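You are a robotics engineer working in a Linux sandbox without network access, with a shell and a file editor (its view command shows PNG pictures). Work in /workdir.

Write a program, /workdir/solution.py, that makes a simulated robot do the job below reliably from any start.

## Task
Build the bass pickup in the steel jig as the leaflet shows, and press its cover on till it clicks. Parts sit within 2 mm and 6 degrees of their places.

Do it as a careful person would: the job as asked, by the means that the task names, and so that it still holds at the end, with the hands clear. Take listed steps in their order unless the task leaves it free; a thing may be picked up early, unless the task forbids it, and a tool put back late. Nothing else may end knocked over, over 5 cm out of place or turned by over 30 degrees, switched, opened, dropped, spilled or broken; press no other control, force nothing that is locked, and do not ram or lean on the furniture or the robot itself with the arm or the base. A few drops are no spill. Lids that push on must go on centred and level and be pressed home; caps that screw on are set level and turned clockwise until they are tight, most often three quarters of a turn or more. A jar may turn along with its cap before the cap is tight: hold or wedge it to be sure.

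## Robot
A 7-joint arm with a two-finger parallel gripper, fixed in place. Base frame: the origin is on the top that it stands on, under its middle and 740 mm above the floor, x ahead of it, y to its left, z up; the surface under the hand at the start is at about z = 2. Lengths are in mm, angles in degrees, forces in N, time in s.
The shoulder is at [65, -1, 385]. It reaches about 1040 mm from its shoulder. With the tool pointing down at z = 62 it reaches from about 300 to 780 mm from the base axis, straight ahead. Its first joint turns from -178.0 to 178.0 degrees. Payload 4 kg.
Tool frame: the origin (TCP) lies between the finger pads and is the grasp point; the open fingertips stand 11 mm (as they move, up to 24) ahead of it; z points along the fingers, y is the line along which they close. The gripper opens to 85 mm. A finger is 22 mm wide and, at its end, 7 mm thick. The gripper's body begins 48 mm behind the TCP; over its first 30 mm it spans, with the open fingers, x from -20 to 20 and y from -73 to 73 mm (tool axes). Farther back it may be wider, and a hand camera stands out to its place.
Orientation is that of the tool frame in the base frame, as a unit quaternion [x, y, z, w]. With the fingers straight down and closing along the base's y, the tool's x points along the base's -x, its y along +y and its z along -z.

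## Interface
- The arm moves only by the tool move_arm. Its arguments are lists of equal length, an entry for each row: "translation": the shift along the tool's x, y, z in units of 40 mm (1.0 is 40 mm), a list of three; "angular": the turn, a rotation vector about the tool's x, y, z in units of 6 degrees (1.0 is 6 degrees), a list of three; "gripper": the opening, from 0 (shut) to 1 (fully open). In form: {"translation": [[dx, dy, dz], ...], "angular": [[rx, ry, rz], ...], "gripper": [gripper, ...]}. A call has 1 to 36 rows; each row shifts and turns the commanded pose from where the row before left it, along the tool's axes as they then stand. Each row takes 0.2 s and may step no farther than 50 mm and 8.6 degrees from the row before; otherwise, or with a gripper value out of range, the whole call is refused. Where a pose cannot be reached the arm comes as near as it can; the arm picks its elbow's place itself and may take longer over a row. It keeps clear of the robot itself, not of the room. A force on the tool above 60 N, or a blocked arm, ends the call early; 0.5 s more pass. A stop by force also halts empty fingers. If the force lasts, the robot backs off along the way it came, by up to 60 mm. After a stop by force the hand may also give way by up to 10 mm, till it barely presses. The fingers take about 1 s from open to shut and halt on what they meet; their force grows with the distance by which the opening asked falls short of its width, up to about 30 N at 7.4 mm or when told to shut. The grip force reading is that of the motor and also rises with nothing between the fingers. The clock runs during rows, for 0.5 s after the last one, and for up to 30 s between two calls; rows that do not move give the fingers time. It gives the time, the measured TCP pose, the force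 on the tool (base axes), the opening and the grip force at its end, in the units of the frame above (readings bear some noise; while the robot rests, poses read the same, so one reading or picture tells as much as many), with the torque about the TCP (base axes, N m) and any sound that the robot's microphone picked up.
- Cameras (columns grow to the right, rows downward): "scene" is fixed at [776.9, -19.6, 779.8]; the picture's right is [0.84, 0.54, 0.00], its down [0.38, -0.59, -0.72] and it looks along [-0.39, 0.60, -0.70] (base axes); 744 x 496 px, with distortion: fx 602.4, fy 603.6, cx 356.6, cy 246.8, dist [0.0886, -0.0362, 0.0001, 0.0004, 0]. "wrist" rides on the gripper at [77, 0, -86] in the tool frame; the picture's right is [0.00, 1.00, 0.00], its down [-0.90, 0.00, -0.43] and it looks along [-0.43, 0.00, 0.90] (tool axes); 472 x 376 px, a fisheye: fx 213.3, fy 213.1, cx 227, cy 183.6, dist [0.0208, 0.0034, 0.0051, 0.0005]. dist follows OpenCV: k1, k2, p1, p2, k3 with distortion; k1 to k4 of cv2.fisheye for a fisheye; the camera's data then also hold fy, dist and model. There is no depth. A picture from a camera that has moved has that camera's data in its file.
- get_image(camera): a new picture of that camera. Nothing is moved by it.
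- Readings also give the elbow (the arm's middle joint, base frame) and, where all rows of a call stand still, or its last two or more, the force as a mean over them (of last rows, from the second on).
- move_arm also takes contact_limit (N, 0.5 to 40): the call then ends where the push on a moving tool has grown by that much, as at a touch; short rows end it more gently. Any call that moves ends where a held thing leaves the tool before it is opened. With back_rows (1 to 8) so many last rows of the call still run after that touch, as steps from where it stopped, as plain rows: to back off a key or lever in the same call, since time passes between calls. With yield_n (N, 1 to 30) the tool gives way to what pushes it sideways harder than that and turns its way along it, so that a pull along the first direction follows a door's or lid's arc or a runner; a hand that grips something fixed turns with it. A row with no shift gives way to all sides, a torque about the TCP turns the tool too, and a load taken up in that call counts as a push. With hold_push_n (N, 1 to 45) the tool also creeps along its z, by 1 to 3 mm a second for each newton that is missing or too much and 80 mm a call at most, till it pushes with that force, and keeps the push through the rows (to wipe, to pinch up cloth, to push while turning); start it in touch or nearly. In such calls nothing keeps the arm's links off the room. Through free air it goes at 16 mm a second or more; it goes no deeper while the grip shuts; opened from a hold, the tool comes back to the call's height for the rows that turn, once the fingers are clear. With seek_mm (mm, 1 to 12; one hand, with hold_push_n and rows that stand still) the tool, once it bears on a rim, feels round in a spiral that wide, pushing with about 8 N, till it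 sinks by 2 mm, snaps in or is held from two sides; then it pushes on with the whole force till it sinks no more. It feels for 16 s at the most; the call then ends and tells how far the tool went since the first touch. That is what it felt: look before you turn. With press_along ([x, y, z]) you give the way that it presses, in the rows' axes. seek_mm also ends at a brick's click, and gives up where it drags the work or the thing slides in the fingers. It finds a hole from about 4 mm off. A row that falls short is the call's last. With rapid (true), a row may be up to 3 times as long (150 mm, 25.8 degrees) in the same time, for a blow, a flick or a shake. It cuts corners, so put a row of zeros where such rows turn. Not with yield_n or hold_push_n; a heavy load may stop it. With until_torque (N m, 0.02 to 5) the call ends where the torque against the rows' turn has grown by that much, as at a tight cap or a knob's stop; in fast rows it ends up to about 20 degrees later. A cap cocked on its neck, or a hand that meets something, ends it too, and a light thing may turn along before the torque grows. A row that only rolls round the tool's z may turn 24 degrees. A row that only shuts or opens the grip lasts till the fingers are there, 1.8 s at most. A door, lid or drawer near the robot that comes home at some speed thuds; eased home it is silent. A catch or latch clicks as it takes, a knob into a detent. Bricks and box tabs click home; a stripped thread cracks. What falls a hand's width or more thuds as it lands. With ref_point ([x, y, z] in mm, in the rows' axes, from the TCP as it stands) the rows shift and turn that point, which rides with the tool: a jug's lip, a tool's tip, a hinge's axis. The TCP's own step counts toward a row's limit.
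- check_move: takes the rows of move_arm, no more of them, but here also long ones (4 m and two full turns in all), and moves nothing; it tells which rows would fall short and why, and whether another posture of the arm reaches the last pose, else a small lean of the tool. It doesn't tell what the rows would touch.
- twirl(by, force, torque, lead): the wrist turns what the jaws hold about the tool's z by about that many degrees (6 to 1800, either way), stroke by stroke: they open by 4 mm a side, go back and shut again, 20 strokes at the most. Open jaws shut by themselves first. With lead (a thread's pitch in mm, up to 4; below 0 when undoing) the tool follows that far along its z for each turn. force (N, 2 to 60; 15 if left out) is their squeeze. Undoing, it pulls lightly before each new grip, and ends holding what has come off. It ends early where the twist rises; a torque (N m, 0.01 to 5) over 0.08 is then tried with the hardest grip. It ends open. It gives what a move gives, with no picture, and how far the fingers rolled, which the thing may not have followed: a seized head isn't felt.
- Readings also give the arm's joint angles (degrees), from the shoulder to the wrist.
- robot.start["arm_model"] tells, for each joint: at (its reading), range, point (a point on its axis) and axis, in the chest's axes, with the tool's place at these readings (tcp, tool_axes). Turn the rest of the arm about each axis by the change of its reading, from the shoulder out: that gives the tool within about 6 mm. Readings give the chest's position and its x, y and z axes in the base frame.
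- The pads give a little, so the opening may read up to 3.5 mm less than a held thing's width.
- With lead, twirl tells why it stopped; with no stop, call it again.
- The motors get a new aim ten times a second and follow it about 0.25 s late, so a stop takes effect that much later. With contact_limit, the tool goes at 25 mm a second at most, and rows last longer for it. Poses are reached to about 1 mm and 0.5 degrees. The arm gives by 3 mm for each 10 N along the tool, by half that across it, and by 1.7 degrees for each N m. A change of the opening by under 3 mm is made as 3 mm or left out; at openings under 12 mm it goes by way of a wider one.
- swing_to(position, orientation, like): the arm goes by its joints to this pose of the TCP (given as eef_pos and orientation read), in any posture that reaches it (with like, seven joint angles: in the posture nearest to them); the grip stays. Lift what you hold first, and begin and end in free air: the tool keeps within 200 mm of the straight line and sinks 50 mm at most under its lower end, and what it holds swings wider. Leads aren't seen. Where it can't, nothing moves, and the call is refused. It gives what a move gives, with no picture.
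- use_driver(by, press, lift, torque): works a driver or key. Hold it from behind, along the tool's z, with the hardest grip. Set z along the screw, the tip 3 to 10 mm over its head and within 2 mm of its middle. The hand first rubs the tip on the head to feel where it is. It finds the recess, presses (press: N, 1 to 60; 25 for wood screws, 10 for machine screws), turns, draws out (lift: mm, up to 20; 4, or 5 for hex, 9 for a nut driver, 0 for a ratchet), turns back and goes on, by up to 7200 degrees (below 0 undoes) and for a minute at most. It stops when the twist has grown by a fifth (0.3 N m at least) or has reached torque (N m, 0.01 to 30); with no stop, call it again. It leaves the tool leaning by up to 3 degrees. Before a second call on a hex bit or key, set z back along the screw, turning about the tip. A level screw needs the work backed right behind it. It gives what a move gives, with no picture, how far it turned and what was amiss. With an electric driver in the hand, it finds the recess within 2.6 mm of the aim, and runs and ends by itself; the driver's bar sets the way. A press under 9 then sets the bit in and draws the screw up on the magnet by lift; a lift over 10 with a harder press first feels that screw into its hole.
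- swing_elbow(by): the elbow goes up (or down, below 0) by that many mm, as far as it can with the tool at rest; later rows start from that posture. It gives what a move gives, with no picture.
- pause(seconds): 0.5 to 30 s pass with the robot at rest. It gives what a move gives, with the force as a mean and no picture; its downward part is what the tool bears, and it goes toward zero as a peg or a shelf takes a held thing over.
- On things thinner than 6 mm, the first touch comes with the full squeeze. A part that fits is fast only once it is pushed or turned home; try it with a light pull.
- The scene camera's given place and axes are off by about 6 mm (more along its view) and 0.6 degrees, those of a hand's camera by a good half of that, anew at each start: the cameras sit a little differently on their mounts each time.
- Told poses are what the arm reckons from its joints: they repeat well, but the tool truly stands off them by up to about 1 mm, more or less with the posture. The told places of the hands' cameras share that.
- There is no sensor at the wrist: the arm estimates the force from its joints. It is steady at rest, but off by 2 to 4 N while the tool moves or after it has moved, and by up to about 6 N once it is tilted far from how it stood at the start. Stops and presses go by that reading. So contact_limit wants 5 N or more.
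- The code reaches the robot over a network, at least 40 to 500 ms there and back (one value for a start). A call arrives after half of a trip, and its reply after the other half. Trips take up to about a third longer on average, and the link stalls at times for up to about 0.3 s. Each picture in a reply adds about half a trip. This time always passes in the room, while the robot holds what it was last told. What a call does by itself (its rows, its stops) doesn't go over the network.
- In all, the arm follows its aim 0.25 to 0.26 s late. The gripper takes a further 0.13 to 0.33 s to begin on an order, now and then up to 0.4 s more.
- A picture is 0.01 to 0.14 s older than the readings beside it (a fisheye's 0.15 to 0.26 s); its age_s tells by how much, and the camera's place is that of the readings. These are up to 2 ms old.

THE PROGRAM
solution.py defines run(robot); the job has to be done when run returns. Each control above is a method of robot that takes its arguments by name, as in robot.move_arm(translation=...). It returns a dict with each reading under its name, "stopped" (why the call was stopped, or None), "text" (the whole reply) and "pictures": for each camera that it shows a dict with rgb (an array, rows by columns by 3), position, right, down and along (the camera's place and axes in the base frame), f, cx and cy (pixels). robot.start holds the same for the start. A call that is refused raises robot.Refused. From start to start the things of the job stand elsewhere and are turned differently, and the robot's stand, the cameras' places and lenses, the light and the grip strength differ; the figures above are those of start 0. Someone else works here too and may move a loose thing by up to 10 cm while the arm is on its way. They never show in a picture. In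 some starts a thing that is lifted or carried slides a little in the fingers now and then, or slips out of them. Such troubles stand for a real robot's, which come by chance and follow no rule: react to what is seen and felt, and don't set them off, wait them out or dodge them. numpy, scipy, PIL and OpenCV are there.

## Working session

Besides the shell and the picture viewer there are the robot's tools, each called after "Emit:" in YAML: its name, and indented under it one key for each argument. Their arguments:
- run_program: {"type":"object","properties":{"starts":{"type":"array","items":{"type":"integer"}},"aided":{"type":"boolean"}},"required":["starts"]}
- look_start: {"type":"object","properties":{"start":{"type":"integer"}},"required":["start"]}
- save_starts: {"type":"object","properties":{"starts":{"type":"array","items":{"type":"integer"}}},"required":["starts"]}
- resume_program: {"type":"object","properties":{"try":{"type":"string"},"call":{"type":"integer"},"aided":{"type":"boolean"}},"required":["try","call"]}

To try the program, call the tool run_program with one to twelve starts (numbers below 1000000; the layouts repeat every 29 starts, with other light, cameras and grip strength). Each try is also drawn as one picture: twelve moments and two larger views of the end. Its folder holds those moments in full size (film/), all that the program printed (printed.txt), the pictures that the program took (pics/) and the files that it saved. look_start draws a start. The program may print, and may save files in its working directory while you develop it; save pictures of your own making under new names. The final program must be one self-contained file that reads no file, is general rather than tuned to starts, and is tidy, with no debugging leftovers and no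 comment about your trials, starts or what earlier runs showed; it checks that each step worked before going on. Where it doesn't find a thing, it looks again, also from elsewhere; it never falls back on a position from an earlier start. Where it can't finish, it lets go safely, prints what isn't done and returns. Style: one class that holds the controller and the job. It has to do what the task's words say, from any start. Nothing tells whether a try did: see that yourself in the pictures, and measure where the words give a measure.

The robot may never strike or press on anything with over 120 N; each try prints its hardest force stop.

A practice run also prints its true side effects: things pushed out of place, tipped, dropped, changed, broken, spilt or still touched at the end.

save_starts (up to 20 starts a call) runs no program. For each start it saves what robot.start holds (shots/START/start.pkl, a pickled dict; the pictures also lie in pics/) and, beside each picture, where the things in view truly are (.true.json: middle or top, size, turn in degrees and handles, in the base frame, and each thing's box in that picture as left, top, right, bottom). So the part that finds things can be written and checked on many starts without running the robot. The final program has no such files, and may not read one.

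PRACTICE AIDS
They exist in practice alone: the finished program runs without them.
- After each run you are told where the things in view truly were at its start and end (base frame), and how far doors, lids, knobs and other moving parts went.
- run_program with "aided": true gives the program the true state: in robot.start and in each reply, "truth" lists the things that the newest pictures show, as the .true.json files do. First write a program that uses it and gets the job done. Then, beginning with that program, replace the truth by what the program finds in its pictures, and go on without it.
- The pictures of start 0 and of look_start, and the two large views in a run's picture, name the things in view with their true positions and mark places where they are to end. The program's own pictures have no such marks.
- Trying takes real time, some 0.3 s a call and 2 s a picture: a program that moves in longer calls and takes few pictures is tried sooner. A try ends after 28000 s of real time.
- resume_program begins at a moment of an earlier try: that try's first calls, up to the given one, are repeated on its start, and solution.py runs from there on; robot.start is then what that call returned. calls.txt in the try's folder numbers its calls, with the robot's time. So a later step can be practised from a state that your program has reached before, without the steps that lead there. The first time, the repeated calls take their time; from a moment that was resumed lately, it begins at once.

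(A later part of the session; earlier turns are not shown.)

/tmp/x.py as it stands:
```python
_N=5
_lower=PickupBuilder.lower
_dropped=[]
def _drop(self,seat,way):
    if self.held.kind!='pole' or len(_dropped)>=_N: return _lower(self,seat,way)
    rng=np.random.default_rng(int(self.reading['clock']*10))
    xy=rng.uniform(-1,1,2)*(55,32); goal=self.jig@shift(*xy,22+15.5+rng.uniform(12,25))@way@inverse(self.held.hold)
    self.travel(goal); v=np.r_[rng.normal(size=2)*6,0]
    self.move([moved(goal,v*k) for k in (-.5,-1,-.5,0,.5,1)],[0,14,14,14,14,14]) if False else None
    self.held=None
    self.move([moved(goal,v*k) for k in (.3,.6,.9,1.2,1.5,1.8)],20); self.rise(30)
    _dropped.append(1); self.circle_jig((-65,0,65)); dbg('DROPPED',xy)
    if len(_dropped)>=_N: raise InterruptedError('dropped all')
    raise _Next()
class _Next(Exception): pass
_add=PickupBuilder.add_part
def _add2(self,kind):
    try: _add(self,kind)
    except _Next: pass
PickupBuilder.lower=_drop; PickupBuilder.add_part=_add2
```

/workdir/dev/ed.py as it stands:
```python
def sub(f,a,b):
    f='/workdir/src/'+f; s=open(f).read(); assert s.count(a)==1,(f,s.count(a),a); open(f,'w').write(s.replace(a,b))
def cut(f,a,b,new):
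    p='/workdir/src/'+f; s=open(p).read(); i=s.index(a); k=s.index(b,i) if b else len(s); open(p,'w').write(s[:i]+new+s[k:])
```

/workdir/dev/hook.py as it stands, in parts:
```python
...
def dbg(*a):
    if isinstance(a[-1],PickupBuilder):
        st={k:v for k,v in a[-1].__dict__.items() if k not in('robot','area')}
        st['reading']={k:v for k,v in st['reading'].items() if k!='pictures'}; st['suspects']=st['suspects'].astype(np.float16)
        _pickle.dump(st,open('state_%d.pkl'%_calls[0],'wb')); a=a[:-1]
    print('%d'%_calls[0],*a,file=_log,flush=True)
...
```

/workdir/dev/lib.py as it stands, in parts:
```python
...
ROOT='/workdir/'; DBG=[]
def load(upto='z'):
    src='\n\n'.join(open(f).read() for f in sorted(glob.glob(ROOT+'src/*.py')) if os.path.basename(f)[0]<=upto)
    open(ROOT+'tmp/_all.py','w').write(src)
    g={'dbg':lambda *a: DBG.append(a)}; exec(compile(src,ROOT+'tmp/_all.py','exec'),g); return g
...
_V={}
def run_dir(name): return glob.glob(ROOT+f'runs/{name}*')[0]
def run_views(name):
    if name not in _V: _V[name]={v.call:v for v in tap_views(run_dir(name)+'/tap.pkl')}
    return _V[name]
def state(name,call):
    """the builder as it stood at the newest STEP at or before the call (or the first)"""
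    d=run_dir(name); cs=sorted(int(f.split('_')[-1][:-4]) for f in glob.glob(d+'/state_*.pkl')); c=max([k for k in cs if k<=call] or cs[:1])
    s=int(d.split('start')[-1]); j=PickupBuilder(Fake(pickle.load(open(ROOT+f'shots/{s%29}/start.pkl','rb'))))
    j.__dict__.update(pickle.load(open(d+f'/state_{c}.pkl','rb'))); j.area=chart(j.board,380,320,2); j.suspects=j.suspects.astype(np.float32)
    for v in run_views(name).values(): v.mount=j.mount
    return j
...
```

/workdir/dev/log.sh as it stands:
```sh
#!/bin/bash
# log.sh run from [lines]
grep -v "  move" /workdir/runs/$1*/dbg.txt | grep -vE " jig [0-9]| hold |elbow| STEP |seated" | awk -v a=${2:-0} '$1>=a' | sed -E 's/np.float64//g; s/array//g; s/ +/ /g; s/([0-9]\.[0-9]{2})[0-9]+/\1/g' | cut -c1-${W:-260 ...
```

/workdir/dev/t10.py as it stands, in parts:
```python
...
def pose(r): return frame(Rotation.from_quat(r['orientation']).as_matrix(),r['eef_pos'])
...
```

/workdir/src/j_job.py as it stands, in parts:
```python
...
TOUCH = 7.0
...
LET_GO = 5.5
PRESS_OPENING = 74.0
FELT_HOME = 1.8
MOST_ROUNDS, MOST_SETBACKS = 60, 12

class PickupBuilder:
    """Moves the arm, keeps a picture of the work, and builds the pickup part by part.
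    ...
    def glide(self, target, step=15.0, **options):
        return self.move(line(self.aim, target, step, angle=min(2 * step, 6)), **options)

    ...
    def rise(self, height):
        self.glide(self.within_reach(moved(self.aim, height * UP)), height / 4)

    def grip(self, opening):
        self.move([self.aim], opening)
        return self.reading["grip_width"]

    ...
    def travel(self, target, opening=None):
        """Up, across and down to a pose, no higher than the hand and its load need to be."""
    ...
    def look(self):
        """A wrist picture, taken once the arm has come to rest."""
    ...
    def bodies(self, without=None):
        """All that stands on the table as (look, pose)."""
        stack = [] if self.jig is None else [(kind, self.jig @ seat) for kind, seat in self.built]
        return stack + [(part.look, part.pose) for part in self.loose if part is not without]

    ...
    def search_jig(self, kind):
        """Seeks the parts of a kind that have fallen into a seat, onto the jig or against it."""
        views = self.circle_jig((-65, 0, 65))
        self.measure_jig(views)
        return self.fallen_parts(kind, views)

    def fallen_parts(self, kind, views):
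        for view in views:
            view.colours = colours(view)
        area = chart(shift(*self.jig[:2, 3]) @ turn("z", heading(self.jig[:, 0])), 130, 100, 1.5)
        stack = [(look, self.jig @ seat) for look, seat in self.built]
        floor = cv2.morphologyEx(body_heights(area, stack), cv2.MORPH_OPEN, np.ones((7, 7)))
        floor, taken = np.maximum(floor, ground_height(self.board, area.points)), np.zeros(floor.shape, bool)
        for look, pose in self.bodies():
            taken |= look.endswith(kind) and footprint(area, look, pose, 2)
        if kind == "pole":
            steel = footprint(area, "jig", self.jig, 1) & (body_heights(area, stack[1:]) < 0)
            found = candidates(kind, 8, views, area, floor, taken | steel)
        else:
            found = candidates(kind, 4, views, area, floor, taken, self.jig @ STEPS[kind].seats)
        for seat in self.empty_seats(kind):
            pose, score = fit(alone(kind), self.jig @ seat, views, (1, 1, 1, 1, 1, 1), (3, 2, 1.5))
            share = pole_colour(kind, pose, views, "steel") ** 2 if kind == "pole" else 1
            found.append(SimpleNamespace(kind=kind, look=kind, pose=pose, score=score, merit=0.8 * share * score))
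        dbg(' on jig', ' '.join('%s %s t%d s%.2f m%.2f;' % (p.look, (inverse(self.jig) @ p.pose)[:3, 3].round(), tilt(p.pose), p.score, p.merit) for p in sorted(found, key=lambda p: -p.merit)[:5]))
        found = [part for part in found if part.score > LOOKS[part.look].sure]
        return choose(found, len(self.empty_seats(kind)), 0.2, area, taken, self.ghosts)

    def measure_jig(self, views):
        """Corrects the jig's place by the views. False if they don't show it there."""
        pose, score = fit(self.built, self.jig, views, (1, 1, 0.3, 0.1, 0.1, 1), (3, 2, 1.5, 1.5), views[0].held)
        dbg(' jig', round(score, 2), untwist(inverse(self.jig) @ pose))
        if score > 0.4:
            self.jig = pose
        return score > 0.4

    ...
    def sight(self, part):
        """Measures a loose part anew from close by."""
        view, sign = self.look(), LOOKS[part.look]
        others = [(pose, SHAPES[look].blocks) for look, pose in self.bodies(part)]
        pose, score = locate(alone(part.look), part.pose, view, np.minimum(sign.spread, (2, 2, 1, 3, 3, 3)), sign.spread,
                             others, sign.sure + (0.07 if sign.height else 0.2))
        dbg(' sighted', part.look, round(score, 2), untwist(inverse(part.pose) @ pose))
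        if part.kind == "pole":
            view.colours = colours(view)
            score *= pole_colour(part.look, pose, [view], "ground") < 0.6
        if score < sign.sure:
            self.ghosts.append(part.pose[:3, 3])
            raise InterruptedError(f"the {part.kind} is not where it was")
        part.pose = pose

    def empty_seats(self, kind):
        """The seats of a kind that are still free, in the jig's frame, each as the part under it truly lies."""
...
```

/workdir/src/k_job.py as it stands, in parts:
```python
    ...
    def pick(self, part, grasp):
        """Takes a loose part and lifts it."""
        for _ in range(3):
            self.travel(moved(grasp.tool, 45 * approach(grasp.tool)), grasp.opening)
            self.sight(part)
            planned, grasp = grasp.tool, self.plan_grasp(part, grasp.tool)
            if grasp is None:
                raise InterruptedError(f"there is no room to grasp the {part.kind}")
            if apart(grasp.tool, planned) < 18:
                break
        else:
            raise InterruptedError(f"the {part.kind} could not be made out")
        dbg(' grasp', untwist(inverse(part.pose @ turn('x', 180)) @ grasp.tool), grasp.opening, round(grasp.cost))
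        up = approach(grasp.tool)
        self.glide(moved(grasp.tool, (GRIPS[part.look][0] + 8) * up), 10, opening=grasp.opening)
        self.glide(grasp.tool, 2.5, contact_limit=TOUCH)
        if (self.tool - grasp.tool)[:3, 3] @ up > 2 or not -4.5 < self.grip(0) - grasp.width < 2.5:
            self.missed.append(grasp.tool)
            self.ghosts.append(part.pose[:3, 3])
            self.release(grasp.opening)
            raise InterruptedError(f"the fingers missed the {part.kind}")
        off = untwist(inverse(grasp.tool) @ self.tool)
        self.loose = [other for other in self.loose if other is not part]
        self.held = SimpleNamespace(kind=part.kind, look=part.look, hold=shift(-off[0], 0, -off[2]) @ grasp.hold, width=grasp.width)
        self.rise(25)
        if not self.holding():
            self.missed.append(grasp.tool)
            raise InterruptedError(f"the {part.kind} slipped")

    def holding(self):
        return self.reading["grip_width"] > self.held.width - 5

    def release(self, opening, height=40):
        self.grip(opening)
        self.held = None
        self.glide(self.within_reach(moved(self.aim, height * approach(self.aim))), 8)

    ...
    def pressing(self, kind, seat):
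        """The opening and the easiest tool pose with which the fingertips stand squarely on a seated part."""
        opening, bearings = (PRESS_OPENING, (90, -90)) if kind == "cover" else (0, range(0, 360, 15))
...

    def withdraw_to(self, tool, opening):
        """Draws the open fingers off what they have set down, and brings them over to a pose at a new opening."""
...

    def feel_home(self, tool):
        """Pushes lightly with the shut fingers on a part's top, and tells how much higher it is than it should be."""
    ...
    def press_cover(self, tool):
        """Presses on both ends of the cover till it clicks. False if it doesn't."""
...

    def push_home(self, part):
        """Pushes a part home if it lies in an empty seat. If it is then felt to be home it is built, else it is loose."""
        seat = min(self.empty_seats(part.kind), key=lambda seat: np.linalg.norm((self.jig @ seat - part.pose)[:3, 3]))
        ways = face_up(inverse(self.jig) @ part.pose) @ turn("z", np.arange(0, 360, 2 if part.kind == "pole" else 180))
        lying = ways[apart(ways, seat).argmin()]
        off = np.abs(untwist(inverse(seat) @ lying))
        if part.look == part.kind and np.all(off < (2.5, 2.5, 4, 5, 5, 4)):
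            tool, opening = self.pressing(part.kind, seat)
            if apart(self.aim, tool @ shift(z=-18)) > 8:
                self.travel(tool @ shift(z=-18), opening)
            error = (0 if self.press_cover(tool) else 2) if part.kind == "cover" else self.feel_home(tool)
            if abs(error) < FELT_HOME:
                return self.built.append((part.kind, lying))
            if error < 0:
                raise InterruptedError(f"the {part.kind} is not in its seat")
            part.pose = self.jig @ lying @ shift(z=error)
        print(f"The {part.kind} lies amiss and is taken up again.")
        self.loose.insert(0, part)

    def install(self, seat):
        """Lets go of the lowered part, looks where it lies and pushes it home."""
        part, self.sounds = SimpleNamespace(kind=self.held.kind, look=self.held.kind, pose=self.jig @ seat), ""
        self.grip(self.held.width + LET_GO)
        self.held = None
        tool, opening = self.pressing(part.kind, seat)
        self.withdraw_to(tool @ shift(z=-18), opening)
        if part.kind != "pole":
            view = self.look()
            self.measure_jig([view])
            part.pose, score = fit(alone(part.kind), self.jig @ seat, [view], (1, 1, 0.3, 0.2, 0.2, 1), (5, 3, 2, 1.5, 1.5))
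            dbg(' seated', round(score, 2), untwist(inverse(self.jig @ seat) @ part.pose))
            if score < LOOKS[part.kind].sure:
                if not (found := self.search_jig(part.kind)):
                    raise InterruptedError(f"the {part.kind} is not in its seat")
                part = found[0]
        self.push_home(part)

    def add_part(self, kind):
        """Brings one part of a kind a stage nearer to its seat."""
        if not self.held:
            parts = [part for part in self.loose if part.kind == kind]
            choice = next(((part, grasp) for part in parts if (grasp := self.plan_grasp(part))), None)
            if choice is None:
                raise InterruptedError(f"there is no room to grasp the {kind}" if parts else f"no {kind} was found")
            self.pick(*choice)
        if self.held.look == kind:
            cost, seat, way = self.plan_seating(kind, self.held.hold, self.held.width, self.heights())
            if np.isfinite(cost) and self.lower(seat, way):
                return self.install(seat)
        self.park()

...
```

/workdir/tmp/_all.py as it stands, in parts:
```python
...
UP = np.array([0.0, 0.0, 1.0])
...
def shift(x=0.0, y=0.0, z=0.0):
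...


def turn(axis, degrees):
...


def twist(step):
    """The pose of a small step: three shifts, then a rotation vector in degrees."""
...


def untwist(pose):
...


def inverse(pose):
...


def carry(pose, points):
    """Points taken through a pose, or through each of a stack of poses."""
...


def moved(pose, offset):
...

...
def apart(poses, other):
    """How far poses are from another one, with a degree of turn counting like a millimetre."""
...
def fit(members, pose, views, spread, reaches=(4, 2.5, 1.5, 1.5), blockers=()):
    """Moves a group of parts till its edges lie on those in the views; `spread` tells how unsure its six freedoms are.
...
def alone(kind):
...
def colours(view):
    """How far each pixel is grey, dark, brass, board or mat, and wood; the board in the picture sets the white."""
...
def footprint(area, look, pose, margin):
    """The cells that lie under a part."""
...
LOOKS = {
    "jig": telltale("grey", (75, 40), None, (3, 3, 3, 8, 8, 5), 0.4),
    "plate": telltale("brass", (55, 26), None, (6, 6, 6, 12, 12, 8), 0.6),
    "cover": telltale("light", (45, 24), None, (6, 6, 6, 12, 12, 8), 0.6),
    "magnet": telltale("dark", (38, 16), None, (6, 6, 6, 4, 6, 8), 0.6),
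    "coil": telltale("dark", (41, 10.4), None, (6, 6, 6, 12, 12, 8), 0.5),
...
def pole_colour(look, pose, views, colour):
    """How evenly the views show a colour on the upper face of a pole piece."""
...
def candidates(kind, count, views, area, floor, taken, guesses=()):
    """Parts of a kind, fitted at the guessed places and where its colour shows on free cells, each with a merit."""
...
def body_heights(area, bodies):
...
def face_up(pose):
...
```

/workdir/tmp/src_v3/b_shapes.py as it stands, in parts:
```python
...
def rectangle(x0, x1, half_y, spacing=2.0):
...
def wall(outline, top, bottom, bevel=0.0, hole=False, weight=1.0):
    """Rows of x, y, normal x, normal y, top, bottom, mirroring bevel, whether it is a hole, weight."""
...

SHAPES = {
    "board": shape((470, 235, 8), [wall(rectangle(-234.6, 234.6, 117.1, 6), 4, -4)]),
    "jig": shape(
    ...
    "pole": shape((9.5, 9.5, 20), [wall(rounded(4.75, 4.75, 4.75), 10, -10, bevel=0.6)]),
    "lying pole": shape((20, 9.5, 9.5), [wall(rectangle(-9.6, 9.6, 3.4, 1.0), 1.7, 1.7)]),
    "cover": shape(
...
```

View /workdir/tmp/a.png

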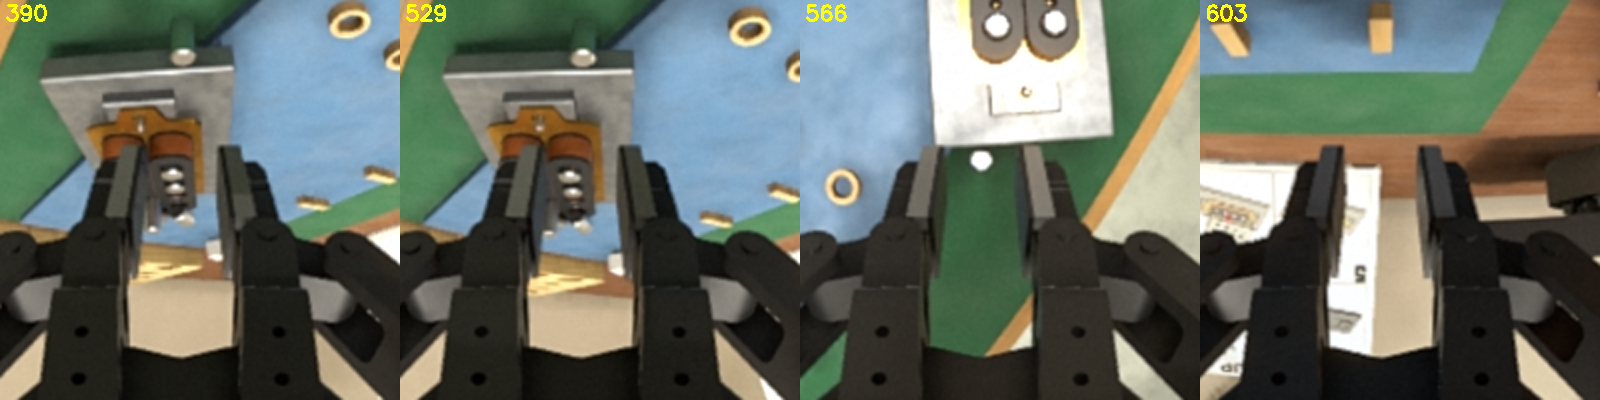

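```bash
cd /workdir; W=230 dev/log.sh 020_start91 213 34 | grep -v DROPPED; echo; W=230 dev/log.sh 020_start90 213 60 | grep -v -E "DROPPED|seat pole|felt"; echo; W=200 dev/log.sh 020_start93 60 12
```

```text
220 on jig lying pole [-61. 2. 9.] t0 s0.39 m0.13; pole [-58. -7. 16.] t6 s0.28 m0.12; pole [-47. -24. 38.] t3 s0.17 m0.11; pole [-41. -22. 38.] t3 s0.27 m0.10; pole [-58. 7. 24.] t2 s0.25 m0.09;
223 sighted pole 0.57 [ 0.18 0.05 -0.12 0.7 2.95 0. ]
223 grasp [ -0. 0. -26.1 -0. -0. 60. ] 22.5 8
231 seat pole drop 4.3 gap 16.5 [ 2.38 -0.35 16.54 0.14 -0.28 -0.25]
235 seat pole drop 4.3 gap 15.8 [ 2.13 -0.05 15.79 -0.08 -0.15 0.21]
239 seat pole drop 4.3 gap 13.5 [ 0.41 -0.24 13.5 -0.06 0.03 0.11]
243 seat pole drop 4.3 gap 12.9 [-1.11 -0.8 12.89 -0.03 0.05 0.23]
247 seat pole drop 4.2 gap 12.0 [-3.53 -1.25 11.94 -0.4 0.35 0.19]
251 seat pole drop 4.3 gap 11.4 [-3.22 -2.9 11.36 -0.39 0.35 0.36]
252 park [489.74 386.11 44.95] (([-0., -0., 0.]), (30.12)) 0.0
256 SETBACK the pole would not go in
275 survey cover 294,623,16 t9 0.77; pole 433,287,18 t1 0.53; pole 491,386,19 t2 0.52; pole 548,516,11 t0 0.51; pole 530,351,19 t3 0.50; lying pole 491,433,13 t0 0.40; lying pole 418,225,13 t0 0.12; lying pole 248,599,5 t0 0.10;
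284 on jig lying pole [-22. -8. 31.] t0 s0.42 m0.23; pole [-58. -6. 16.] t3 s0.29 m0.13; pole [-41. -22. 37.] t5 s0.31 m0.12; lying pole [-60. -1. 10.] t0 s0.39 m0.12; pole [-57. 4. 22.] t1 s0.26 m0.11;
287 sighted lying pole 0.46 [-2.05 0.8 0.17 0. 0.05 -0.53]
287 grasp [ 9.98 -0. -23.35 0. -30. -0. ] 22.5 21
291 park [394.14 517.44 29.09] (([-29.91, -52.01, 0. ]), (-29.90)) 1.98
299 sighted pole 0.6 [-0.96 0.29 -0.04 -0.19 2.27 -0. ]
299 grasp [ -0. 0. -26.1 0. 0. -15. ] 22.5 7
307 seat pole drop 4.8 gap 3.9 [-0.4 -0.15 3.91 0.01 -0.11 -0.29]
310 felt -3.1 -2.4
310 SETBACK the pole is not in its seat
330 survey cover 294,623,16 t9 0.75; pole 433,287,19 t0 0.54; pole 530,351,19 t3 0.54; pole 491,386,18 t1 0.53; pole 548,516,11 t0 0.48; lying pole 491,432,14 t0 0.49; lying pole 285,651,5 t0 0.13; lying pole 419,226,13 t0 0.12;
339 on jig pole [-30. -11. 21.] t0 s0.54 m0.24; lying pole [-62. -1. 10.] t0 s0.43 m0.14; pole [-57. 5. 23.] t1 s0.29 m0.13; pole [-47. -24. 37.] t3 s0.16 m0.10; pole [-41. -22. 37.] t3 s0.28 m0.10;
341 felt -3.0 -2.4
341 SETBACK the pole is not in its seat
360 survey cover 294,623,16 t9 0.77; pole 491,386,19 t2 0.53; pole 433,286,18 t0 0.50; pole 549,516,11 t1 0.49; pole 530,351,19 t3 0.44; lying pole 489,435,15 t0 0.41; lying pole 418,225,13 t0 0.12; lying pole 499,222,14 t0 0.10;
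369 on jig pole [-30. -11. 21.] t1 s0.57 m0.26; lying pole [-62. -1. 10.] t0 s0.43 m0.14; pole [-59. -7. 16.] t4 s0.29 m0.14; pole [-47. -24. 38.] t4 s0.17 m0.11; pole [-58. 7. 23.] t1 s0.25 m0.11;
371 felt -2.6 -2.0
371 SETBACK the pole is not in its seat
390 survey cover 294,623,16 t9 0.75; pole 491,386,19 t1 0.55; pole 433,286,18 t0 0.55; pole 530,351,19 t2 0.52; pole 549,515,10 t1 0.46; lying pole 492,432,13 t0 0.46; lying pole 499,265,13 t0 0.11;
399 on jig pole [-30. -11. 21.] t1 s0.55 m0.26; pole [-58. 5. 22.] t1 s0.31 m0.13; lying pole [-61. -1. 11.] t0 s0.35 m0.11; pole [-59. -7. 24.] t5 s0.32 m0.11; pole [-41. -22. 37.] t2 s0.27 m0.10;
401 felt -2.8 -2.1
401 SETBACK the pole is not in its seat
420 survey cover 293,623,16 t9 0.77; pole 491,386,18 t2 0.56; pole 433,286,18 t1 0.53; pole 549,516,10 t2 0.48; pole 530,351,18 t1 0.46; lying pole 491,433,13 t0 0.41; lying pole 495,222,13 t0 0.12; lying pole 419,225,13 t0 0.12;

220 on jig lying pole [-28. -4. 32.] t0 s0.60 m0.34; pole [-28. -10. 22.] t0 s0.43 m0.30; lying pole [ 31. -22. 32.] t0 s0.46 m0.24; lying pole [60. -0. 20.] t0 s0.47 m0.21; pole [ 48. -21. 25.] t3 s0.37 m0.21;
223 sighted lying pole 0.69 [-1.75 -0.26 0.18 -0. -0. -0.5 ]
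223 grasp [ 9.99 0. -23.01 -0. -30. 0. ] 22.5 7
227 park [349.56 532.44 30.17] (([-30.02, -51.95, 0. ]), (-30.02)) 1.63
235 sighted pole 0.65 [-0.58 -0.06 -0.15 -1.47 -1.22 -0. ]
235 grasp [ -0. 0. -26.1 0. 0. -120. ] 22.5 7
249 sighted lying pole 0.54 [ 7.88 -1.19 -0.47 0.11 -0.46 -28.28]
252 sighted lying pole 0.5 [-0.88 -0.93 -1.46 -0.19 -0.52 28.12]
252 SETBACK there is no room to grasp the pole
272 survey cover 537,618,17 t8 0.70; pole 281,186,11 t2 0.64; pole 390,317,19 t2 0.60; pole 419,206,18 t0 0.52; lying pole 518,496,15 t0 0.55; lying pole 544,648,5 t0 0.27;
281 on jig pole [18. -7. 36.] t2 s0.71 m0.30; lying pole [ 31. -22. 32.] t0 s0.43 m0.25; lying pole [ 26. -22. 32.] t0 s0.49 m0.24; lying pole [60. 1. 20.] t0 s0.43 m0.18; lying pole [ 19. -22. 32.] t0 s0.52 m0.17;
284 sighted pole 0.74 [-0.04 -0.2 0.02 0.64 0.01 0. ]
284 grasp [ -0. -0. -26.1 0. 0. -135. ] 22.5 8
298 sighted lying pole 0.63 [-1.54 -1.1 -0.57 0.06 0.81 36.84]
301 sighted lying pole 0.51 [ 5.18 2.79 0.41 -0. -0.03 4.65]
301 grasp [ -11. 0. -23.61 -46.59 0. -173.87] 22.5 14
306 SETBACK the fingers missed the pole
325 survey cover 537,618,18 t8 0.72; pole 391,317,19 t1 0.63; pole 280,186,10 t3 0.61; pole 419,207,18 t0 0.52; lying pole 518,497,15 t0 0.62;
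334 on jig lying pole [ 31. -22. 32.] t0 s0.48 m0.27; pole [ 47. -21. 25.] t4 s0.39 m0.22; lying pole [ 25. -22. 32.] t0 s0.52 m0.22; lying pole [60. -0. 20.] t0 s0.41 m0.19; pole [53. -6. 24.] t3 s0.33 m0.16;
337 sighted pole 0.43 [-1.85 -0.37 -1.15 -3.03 -9.91 -0.01]
337 grasp [ 0.51 0.87 -29.54 5.24 3.02 -119.91] 22.5 13
342 SETBACK the fingers missed the pole
361 survey cover 537,618,17 t8 0.71; pole 281,186,10 t3 0.62; pole 390,317,19 t2 0.61; pole 419,208,18 t2 0.47; lying pole 517,496,15 t0 0.57; lying pole 543,649,5 t0 0.30;
370 on jig lying pole [ 32. -22. 32.] t0 s0.45 m0.22; pole [ 48. -21. 25.] t4 s0.39 m0.21; lying pole [60. -0. 20.] t0 s0.43 m0.19; lying pole [ 46. -24. 32.] t0 s0.40 m0.19; lying pole [ 26. -22. 32.] t0 s0.53 m0.19;
373 sighted pole 0.66 [-0.62 1.09 -0.05 -0.34 1.25 -0. ]
373 grasp [ 1.09 1.89 -28.12 7.85 -13.6 59.64] 22.5 18
387 sighted pole 0.73 [-0.47 0.43 -0.01 0.42 1.18 0. ]
387 grasp [ 0. -0. -26.1 -0. -0. 90. ] 22.5 15
401 sighted pole 0.61 [-0.07 1.07 -0.01 1.38 0.09 0. ]
401 grasp [ -0.68 0.18 -26.96 7.2 -0.95 164.85] 22.5 11
423 sighted lying pole 0.82 [ 1.66 -1.29 -0.05 -0. 0. -0.09]
423 grasp [ -0. -1.4 -21.83 -7.85 7.85 89.75] 33.0 66
427 park [490.13 535.33 36.31] (([10., -0., 0.]), (89.97)) 0.0
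434 sighted lying pole 0.71 [-2.95 1.99 0.23 0. 0.14 -0.11]
434 grasp [ 15.09 0. -21.07 -0. -45. -0. ] 22.5 6
438 park [485.34 533.02 34.87] (([38.98, 22.48, -0. ]), (119.97)) 0.07
446 sighted pole 0.74 [-0.5 0.36 -0.09 0.16 1.67 -0. ]
446 grasp [ 0. 0. -26.1 -0. -0. 30. ] 22.5 14
457 SETBACK there is no room to grasp the pole
476 survey cover 537,618,18 t8 0.70;
486 on jig lying pole [ 29. -22. 31.] t0 s0.46 m0.23; lying pole [60. 0. 20.] t0 s0.43 m0.21; pole [53. -7. 22.] t5 s0.36 m0.17; pole [ 45. -21. 23.] t2 s0.35 m0.15; pole [-49. 24. 37.] t3 s0.20 m0.14;
489 sighted lying pole 0.57 [-2.09 -1.24 -0.01 0. 0.01 0.68]
489 grasp [ 0. 0. -20.18 -0. 0. -90. ] 33.0 62
494 SETBACK the fingers missed the pole
513 survey cover 537,618,18 t8 0.72; lying pole 543,649,5 t0 0.28;
522 on jig lying pole [ 32. -22. 32.] t0 s0.46 m0.25; pole [ 47. -22. 25.] t6 s0.36 m0.21; lying pole [ 25. -22. 32.] t0 s0.52 m0.21; lying pole [60. -1. 20.] t0 s0.40 m0.19; pole [-50. 24. 36.] t1 s0.24 m0.17;

60 felt -0.3 0.1
63 sighted coil 0.84 [ 0.17 0.94 0.35 0.6 -0.64 -0.24]
63 grasp [ 1.39 -0. -21.44 15.69 0. -179.32] 33.8 10
68 SETBACK the fingers missed the coil
87 survey cover 278,638,18 t0 0.75; coil 400,595,16 t0 0.78; coil 475,592,16 t0 0.74; pole 296,382,19 t2 0.65; pole 503,439,11 t3 0.63; pole 225,395,11 t4 0.62; pole 226,481,11 t2 0.61; pole 254,257,2
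90 sighted coil 0.76 [-0.08 0.63 0.24 -0.18 -0.35 -0.03]
90 grasp [ -0. -0. -24.89 0. 0. -180. ] 33.8 2
100 seat coil drop 0.0 gap 0.3 [-0.47 0.24 0.24 0.09 0.11 -0.14]
105 felt -0.7 -0.4
108 sighted coil 0.83 [-0.64 0.83 0.52 0.3 -0.24 0.01]
108 grasp [ 0.69 -0. -25.76 7.85 0. -179.83] 33.8 17
118 seat coil drop 5.8 gap 5.0 [ 0.54 -0.12 4.66 0.77 0.46 0.33]
```

```bash
cd /workdir/dev; cat > tcol.py <<'E'
from lib import *
import re
rows=[];lifts=[]
for d in sorted(glob.glob(ROOT+'runs/01[5-9]*')+glob.glob(ROOT+'runs/020*')):
    name=d.split('/')[-1]; L=open(d+'/dbg.txt').read().splitlines()
    for i,l in enumerate(L):
        if ' grasp [' in l:
            ms=[x for x in L[i+1:i+6] if '  move' in x]
            if len(ms)>=4 and not any('SETBACK' in x for x in L[i+1:i+5]):
                f=[eval(re.findall(r'\[[^\]]*,[^\]]*\]',m)[0]) for m in ms[:4]]
                lifts.append(f[3][2]-f[0][2])
        m=re.match(r'(\d+)  sighted (.*pole) (\S+) \[(.*)\]',l)
        if m:
            c=int(m[1]); j=state(name,c); v=run_views(name)[c]; v.colours=colours(v)
            ps=[p for p in j.loose if p.look==m[2]]
            if not ps: continue
            tip=carry(v.tool,[0,0,24])-[0,0,45]
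            p=min(ps,key=lambda p:np.linalg.norm(p.pose[:3,3]-tip)); pose=p.pose@twist(np.array(m[4].split(),float))
            T=[t for t in v.truth or [] if t['name']=='pole piece']
            dist=min([np.linalg.norm(t['centre']-pose[:3,3]) for t in T] or [99])
            rows.append((name,c,m[2],float(m[3]),dist,*[pole_colour(m[2],pose,[v],k) for k in('grey','steel','ground','wood')]))
    import lib; lib._V.clear()
print('lift',len(lifts),np.sort(lifts)[:6].round(1),np.std(lifts).round(2))
good=[r for r in rows if r[4]<4]; bad=[r for r in rows if r[4]>=4]
print(len(good)); f=lambda r: print(r[0],r[1],r[2],*np.round(r[3:],2))
for r in sorted(good,key=lambda r:r[5])[:8]: f(r)
print('steel'); 
for r in sorted(good,key=lambda r:r[6])[:8]: f(r)
print('bad')
for r in bad: f(r)
E
python tcol.py
```

```text
lift 268 [-7.9 -4.5 -4.5 -4.4 -4.3 -4. ] 1.55
109
016_start75 172 lying pole 0.68 1.22 0.91 0.88 0.09 0.0
016_start69 213 pole 0.65 1.96 1.0 1.0 0.0 0.0
020_start91 287 lying pole 0.46 2.33 1.0 0.68 0.0 0.02
016_start60 94 pole 0.73 2.38 1.0 0.97 0.0 0.0
016_start60 106 pole 0.47 1.8 1.0 1.0 0.0 0.0
016_start60 118 pole 0.52 1.59 1.0 1.0 0.0 0.0
016_start60 133 pole 0.67 2.55 1.0 1.0 0.0 0.0
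016_start60 154 pole 0.81 3.07 1.0 1.0 0.0 0.0
steel
016_start84 146 pole 0.54 1.63 1.0 0.61 0.0 0.0
020_start90 401 pole 0.61 1.1 1.0 0.63 0.0 0.02
020_start91 287 lying pole 0.46 2.33 1.0 0.68 0.0 0.02
020_start90 223 lying pole 0.69 2.69 1.0 0.75 0.0 0.0
020_start93 415 lying pole 0.78 1.45 1.0 0.79 0.0 0.0
020_start91 176 pole 0.58 1.41 1.0 0.81 0.0 0.0
020_start92 140 pole 0.77 1.61 1.0 0.82 0.0 0.0
016_start84 128 pole 0.72 1.95 1.0 0.86 0.0 0.0
bad
020_start90 249 lying pole 0.54 27.54 0.61 0.62 0.39 0.0
020_start90 252 lying pole 0.5 21.84 0.99 0.81 0.0 0.02
020_start90 298 lying pole 0.63 39.85 0.98 0.6 0.01 0.0
020_start90 301 lying pole 0.51 36.1 1.0 0.93 0.0 0.0
020_start90 337 pole 0.43 24.32 1.0 0.83 0.0 0.0
020_start90 489 lying pole 0.57 29.7 1.0 1.0 0.0 0.0
020_start92 239 lying pole 0.39 29.87 0.0 0.0 0.0 0.01
020_start92 275 lying pole 0.53 23.25 1.0 0.74 0.0 0.0
020_start92 312 pole 0.45 8.3 1.0 0.85 0.0 0.0
020_start92 426 lying pole 0.57 13.72 1.0 0.0 0.0 0.0
020_start92 457 lying pole 0.63 15.03 1.0 1.0 0.0 0.0
020_start92 493 lying pole 0.54 14.27 1.0 0.2 0.0 0.01
020_start92 603 lying pole 0.56 237.41 0.0 0.0 0.0 0.27
020_start93 249 lying pole 0.37 52.07 1.0 1.0 0.0 0.0
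020_start93 286 pole 0.25 139.87 0.0 0.0 1.0 0.0
020_start93 317 pole 0.61 133.86 1.0 1.0 0.0 0.0
020_start93 348 pole 0.17 126.28 0.0 0.0 1.0 0.0
020_start93 379 lying pole 0.46 67.35 1.0 1.0 0.0 0.0
020_start93 474 pole 0.46 6.66 1.0 0.95 0.0 0.0
020_start93 511 lying pole 0.49 43.22 1.0 0.0 0.0 0.0
020_start93 592 lying pole 0.42 52.24 1.0 0.97 0.0 0.0
020_start93 629 pole 0.57 78.18 1.0 1.0 0.0 0.0
```

```bash
cd /workdir/dev; python - <<'E'
from ed import *
sub('j_job.py','''            steel = footprint(area, "jig", self.jig, 1) & (body_heights(area, stack[1:]) < 0)
''','''            steel = footprint(area, "jig", self.jig, 1) & ~footprint(area, "cover", self.jig, -4)
''')
E
cat > tdrop.py <<'E'
from lib import *
import lib
np.set_printoptions(precision=0,suppress=True,linewidth=200)
c=ROOT+'tmp/drops.pkl'
if not os.path.exists(c):
    S=[]
    for s in (90,91,92,93):
        name=f'020_start{s}'; V=run_views(name)
        for call in [int(l.split()[0]) for l in open(run_dir(name)+'/dbg.txt') if 'DROPPED' in l]:
            j=state(name,call); ks=[k for k in sorted(V) if k<=call][-3:]
            S.append((name,call,{k:getattr(j,k) for k in('jig','board','built','loose')},[V[k] for k in ks]))
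    pickle.dump(S,open(c,'wb'))
S=pickle.load(open(c,'rb')); j=state('020_start90',100); tp=fp=fn=0
for name,call,d,vs in S:
    j.__dict__.update(d); j.ghosts=[]; j.loose=[]; j.measure_jig(vs); DBG.clear()
    T=[(carry(inverse(j.jig),t['centre']),t['tilt']) for t in vs[1].truth if t['name']=='pole piece']; T=[t for t in T if abs(t[0][0])<120 and abs(t[0][1])<90]
    F=j.fallen_parts('pole',vs); out=''
    for p in F:
        q=carry(inverse(j.jig),p.pose[:3,3]); e=min([np.linalg.norm(t[0]-q) for t in T] or [99])
        if e<4: tp+=1; out+=' ok(%.2f/%.2f)'%(p.merit,p.score)
        else: fp+=1; out+=' FALSE %s %s %.2f/%.2f'%(p.look,q,p.merit,p.score)
    for t in T:
        if not any(np.linalg.norm(carry(inverse(j.jig),p.pose[:3,3])-t[0])<4 for p in F): fn+=1; out+=' MISS %s %d'%t
    print(name[-2:],call,out)
print(tp,fp,fn)
E
python tdrop.py
```

```text
90 116  ok(0.74/0.79) ok(0.29/0.68)
90 135  ok(0.74/0.79) ok(0.70/0.73) ok(0.29/0.66)
90 154  ok(0.76/0.81) ok(0.75/0.78) ok(0.30/0.69) MISS [-63. -25.  11.] 90
90 173  ok(0.75/0.79) ok(0.74/0.78) ok(0.27/0.64) MISS [-63. -25.  11.] 90 MISS [ 63. -31.  11.] 90
90 192  ok(0.72/0.76) ok(0.72/0.76) ok(0.35/0.56) MISS [19. -6. 37.] 0 MISS [-63. -25.  11.] 90 MISS [ 63. -31.  11.] 90
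91 116  MISS [-34.  -7.  32.] 49
91 135  ok(0.65/0.70) MISS [-34.  -7.  32.] 50
91 154  ok(0.65/0.70) ok(0.41/0.42) MISS [-34.  -7.  32.] 50
91 173  ok(0.74/0.79) ok(0.41/0.43) ok(0.21/0.41) MISS [-34.  -7.  33.] 50
91 192  ok(0.64/0.69) ok(0.41/0.43) ok(0.35/0.65) MISS [-34.  -7.  32.] 50 MISS [ -1. -17.  32.] 90
92 118  ok(0.77/0.80) FALSE pole [129.  76.   2.] 0.74/0.76 ok(0.35/0.58)
92 137  FALSE pole [129.  76.   2.] 0.73/0.76 ok(0.73/0.77) ok(0.51/0.53) ok(0.34/0.57)
92 156  ok(0.76/0.80) FALSE pole [129.  76.   2.] 0.68/0.71 ok(0.56/0.58) ok(0.33/0.55) MISS [39.  7. 37.] 0
92 175  ok(0.77/0.80) ok(0.55/0.57) ok(0.44/0.80) ok(0.34/0.56) MISS [36. 13. 32.] 90
92 194  ok(0.76/0.79) ok(0.60/0.62) ok(0.43/0.79) ok(0.37/0.61) MISS [36. 13. 32.] 90 MISS [13. -1. 37.] 0
93 142  ok(0.70/0.74) FALSE pole [128.  -9.   3.] 0.65/0.72 ok(0.63/0.66) ok(0.43/0.56)
93 161  FALSE pole [128.  -9.   3.] 0.68/0.73 ok(0.67/0.71) ok(0.61/0.64) ok(0.51/0.68) FALSE pole [-129.  -77.    5.] 0.23/0.36 MISS [-20.  19.  32.] 90
93 180  FALSE pole [129.  -9.   3.] 0.66/0.71 ok(0.66/0.70) ok(0.60/0.63) ok(0.54/0.74) ok(0.41/0.55) FALSE pole [-132.  -70.    5.] 0.31/0.41 FALSE pole [-130.  -81.    5.] 0.26/0.37 MISS [-20.  19.  32.] 90
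93 199  ok(0.70/0.75) FALSE pole [128.  -9.   3.] 0.68/0.73 ok(0.63/0.78) ok(0.61/0.63) ok(0.45/0.61) MISS [-28.  -7.  32.] 28 MISS [-20.  19.  31.] 90
93 218  ok(0.69/0.73) FALSE pole [128.  -8.   3.] 0.64/0.70 ok(0.58/0.61) ok(0.52/0.70) MISS [-55.  29.  16.] 0 MISS [-28.  -7.  32.] 28 MISS [-20.  19.  32.] 90
56 11 23
```

```bash
cd /workdir/dev; sed -i 's/abs(t\[0\]\[0\])<120 and abs(t\[0\]\[1\])<90\]/abs(t[0][0])<140 and abs(t[0][1])<110]/; s/if not any(np.linalg.norm(carry/if abs(t[0][0])<100 and abs(t[0][1])<80 and not any(np.linalg.norm(carry/; s/out+=. ok(%.2f\/%.2f).%(p.merit,p.score)/out+=" %.2f"%p.merit/' tdrop.py; cp ../src/b_shapes.py /tmp/b0.py; cp ../src/j_job.py /tmp/j0.py
python - <<'E'
from ed import *
sub('b_shapes.py','''[wall(rectangle(-9.6, 9.6, 3.4, 1.0), 1.7, 1.7)]),''','''[wall(LYING_POLE, 1.7, 1.7), wall(LYING_POLE[LYING_POLE[:, 2] != 0], 1.7, 1.7, weight=2)]),''')
sub('b_shapes.py','''
SHAPES = {''','''LYING_POLE = rectangle(-9.6, 9.6, 3.4, 1.0)

SHAPES = {''')
sub('j_job.py','''~footprint(area, "cover", self.jig, -4)''','''~footprint(area, "cover", self.jig, 0)''')
E
python tdrop.py
```

```text
90 116  0.74 0.29
90 135  0.74 0.66 0.29
90 154  0.75 0.72 0.30 MISS [-63. -25.  11.] 90
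90 173  0.75 0.69 0.27 MISS [-63. -25.  11.] 90 MISS [ 63. -31.  11.] 90
90 192  0.72 0.67 0.38 MISS [19. -6. 37.] 0 MISS [-63. -25.  11.] 90 MISS [ 63. -31.  11.] 90
91 116  MISS [-34.  -7.  32.] 49
91 135  0.64 MISS [-34.  -7.  32.] 50
91 154  0.62 0.41 MISS [-34.  -7.  32.] 50
91 173  0.74 0.41 0.32 MISS [-34.  -7.  33.] 50
91 192  0.62 0.41 0.30 0.27 MISS [-34.  -7.  32.] 50
92 118  0.77 0.74 0.35
92 137  0.73 0.73 0.51 0.34
92 156  0.76 0.68 0.56 0.33 MISS [39.  7. 37.] 0
92 175  0.77 0.55 0.34 0.30 MISS [30. -5. 32.] 90
92 194  0.76 0.60 0.37 0.33 MISS [30. -5. 32.] 90 MISS [13. -1. 37.] 0
93 142  0.70 0.65 0.63 MISS [-34.  17.  36.] 0
93 161  0.68 0.67 0.61 FALSE lying pole [ 28. -21.  32.] 0.23/0.40 FALSE pole [-129.  -77.    5.] 0.23/0.36 MISS [-20.  19.  32.] 90 MISS [-34.  17.  37.] 0
93 180  0.66 0.66 0.60 0.53 FALSE pole [-132.  -70.    5.] 0.31/0.41 FALSE pole [-130.  -81.    5.] 0.26/0.37 MISS [-20.  19.  32.] 90 MISS [-34.  17.  37.] 0
93 199  0.70 0.68 0.61 0.59 FALSE pole [-130.  -75.    5.] 0.24/0.37 FALSE lying pole [ 29. -21.  32.] 0.22/0.36 MISS [-28.  -7.  32.] 28 MISS [-20.  19.  31.] 90 MISS [-34.  17.  37.] 0
93 218  0.69 0.64 0.58 0.52 FALSE lying pole [ 28. -21.  32.] 0.22/0.37 MISS [-55.  29.  16.] 0 MISS [-28.  -7.  32.] 28 MISS [-20.  19.  32.] 90
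61 7 26
```

```bash
cd /workdir/dev; cp /tmp/b0.py ../src/b_shapes.py; cp /tmp/j0.py ../src/j_job.py; python - <<'E'
from ed import *
sub('j_job.py','''score *= pole_colour(part.look, pose, [view], "ground") < 0.6''','''score *= pole_colour(part.look, pose, [view], "grey") > 0.55''')
sub('j_job.py','''        for look, pose in self.bodies():
            taken |= look.endswith(kind) and footprint(area, look, pose, 2)
        if kind == "pole":
            steel = footprint(area, "jig", self.jig, 1) & ~footprint(area, "cover", self.jig, -4)
            found = candidates(kind, 8, views, area, floor, taken | steel)
''','''        for look, pose in self.bodies():
            taken |= look.endswith(kind) and footprint(area, look, pose, 2)
        if kind == "pole":
            bare_steel = footprint(area, "jig", self.jig, 1) & ~footprint(area, "cover", self.jig, -4)
            found = candidates(kind, 8, views, area, floor, taken | bare_steel)
''')
cut('k_job.py','''        self.glide(grasp.tool, 2.5, contact_limit=TOUCH)''','''    def holding(''','''        unloaded = self.reading["wrist_force"][2]
        self.glide(grasp.tool, 2.5, contact_limit=TOUCH)
        if (self.tool - grasp.tool)[:3, 3] @ up < 2 and -4.5 < self.grip(0) - grasp.width < 2.5:
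            off, low = untwist(inverse(grasp.tool) @ self.tool), self.aim
            hold = shift(-off[0], 0, -off[2]) @ grasp.hold
            self.held = SimpleNamespace(kind=part.kind, look=part.look, hold=hold, width=grasp.width)
            self.rise(25)
            if not self.holding():
                self.missed.append(grasp.tool)
                raise InterruptedError(f"the {part.kind} slipped")
            if unloaded - self.reading["wrist_force"][2] < TOO_HEAVY:
                self.loose = [other for other in self.loose if other is not part]
                return
            self.glide(low, 3)
        self.missed.append(grasp.tool)
        self.ghosts.append(part.pose[:3, 3])
        self.release(grasp.opening)
        raise InterruptedError(f"the fingers missed the {part.kind}")

''')
sub('j_job.py','''FELT_HOME = 1.8
''','''FELT_HOME, FELT_EMPTY = 1.8, -3.8
TOO_HEAVY = 7.0
''')
cut('k_job.py','''    def push_home(''','''    def add_part(''','''    def push_home(self, part):
        """Pushes a part home if it is seen in an empty seat. If it is then felt to be home it is built, else loose.

        A jig that juts out over the board's edge dips under the push, so a part may feel somewhat too low.
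        """
        seat = min(self.empty_seats(part.kind), key=lambda seat: np.linalg.norm((self.jig @ seat - part.pose)[:3, 3]))
        ways = face_up(inverse(self.jig) @ part.pose) @ turn("z", np.arange(0, 360, 2 if part.kind == "pole" else 180))
        lying = ways[apart(ways, seat).argmin()]
        if part.look == part.kind and np.all(np.abs(untwist(inverse(seat) @ lying)) < (2.5, 2.5, 4, 5, 5, 4)):
            tool, opening = self.pressing(part.kind, seat)
            if apart(self.aim, tool @ shift(z=-18)) > 8:
                self.travel(tool @ shift(z=-18), opening)
            error = (0 if self.press_cover(tool) else 2) if part.kind == "cover" else self.feel_home(tool)
            if error < FELT_EMPTY and part.kind == "pole":
                return self.ghosts.append(part.pose[:3, 3])
            if error < FELT_HOME:
                return self.built.append((part.kind, lying))
            part.pose = self.jig @ lying @ shift(z=error)
        print(f"A {part.kind} lies amiss and has to be taken up again.")
        self.loose.insert(0, part)

    def install(self, seat):
        """Lets go of the lowered part, makes sure where it lies and pushes it home."""
        kind, found, self.sounds = self.held.kind, [], ""
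        self.grip(self.held.width + LET_GO)
        self.held = None
        tool, opening = self.pressing(kind, seat)
        self.withdraw_to(tool @ shift(z=-18), opening)
        if kind != "pole":
            view = self.look()
            self.measure_jig([view])
            pose, score = fit(alone(kind), self.jig @ seat, [view], (1, 1, 0.3, 0.2, 0.2, 1), (5, 3, 2, 1.5, 1.5))
            dbg(' seated', round(score, 2), untwist(inverse(self.jig @ seat) @ pose))
            if score > LOOKS[kind].sure:
                found = [SimpleNamespace(kind=kind, look=kind, pose=pose)]
        elif abs(self.feel_home(tool)) < FELT_HOME:
            return self.built.append((kind, seat))
        found = found or self.search_jig(kind)
        if not found:
            raise InterruptedError(f"the {kind} is not in its seat")
        for part in reversed(found):
            self.push_home(part)

''')
E
cat > x_slip.py <<'E'
_move=PickupBuilder.move
_rng=[]
def _slip(self,poses,opening=None,**options):
    if not _rng: _rng.append(np.random.default_rng(int(abs(self.robot.start['eef_pos'][0])*1000+self.robot.start['pictures']['scene']['f']*100)+_SEED)); _rng.append({})
    rng=_rng[0]
    if self.held and opening is None and self.jig is not None and self.holding() and _rng[1].get(self.held.kind,0)<_MOST and not options and len(poses)>2:
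        near=[i for i,p in enumerate(poses) if np.linalg.norm((p-self.jig)[:2,3])<_NEAR]
        if near and rng.random()<_P.get(self.held.kind,0):
            _rng[1][self.held.kind]=_rng[1].get(self.held.kind,0)+1; k=near[int(rng.random()**_EARLY*len(near))]; w=self.held.width
            rows=list(poses[:k+1])+list(poses[k+1:k+2]); self.held,held=None,self.held
            _move(self,rows,[0]*k+[w+5]*(len(rows)-k)); _move(self,[self.aim],w+6); _move(self,[moved(self.aim,15*UP),moved(self.aim,35*UP)],w+6)
            _move(self,[self.aim],0); self.held=held
            dbg('INJECTED',held.kind,(inverse(self.jig)@poses[k]@held.hold)[:3,3])
            raise InterruptedError('injected slip')
    return _move(self,poses,opening,**options)
PickupBuilder.move=_slip
MOST_SETBACKS=16
E
cat x_stop.py; cd ..; (echo "_P={'magnet':.6,'plate':.6,'coil':.45,'pole':0,'cover':.6}; _NEAR=110; _MOST=2; _SEED=1; _EARLY=1.3; _STOP='pole'"; cat dev/x_slip.py dev/x_stop.py) > /tmp/x.py; python build.py dev /tmp/x.py
```

```text
_add=PickupBuilder.add_part
def _stop(self,kind):
    if kind==_STOP: self.leave(); raise SystemError('dev stop')
    return _add(self,kind)
PickupBuilder.add_part=_stop
dev 1466 lines
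```

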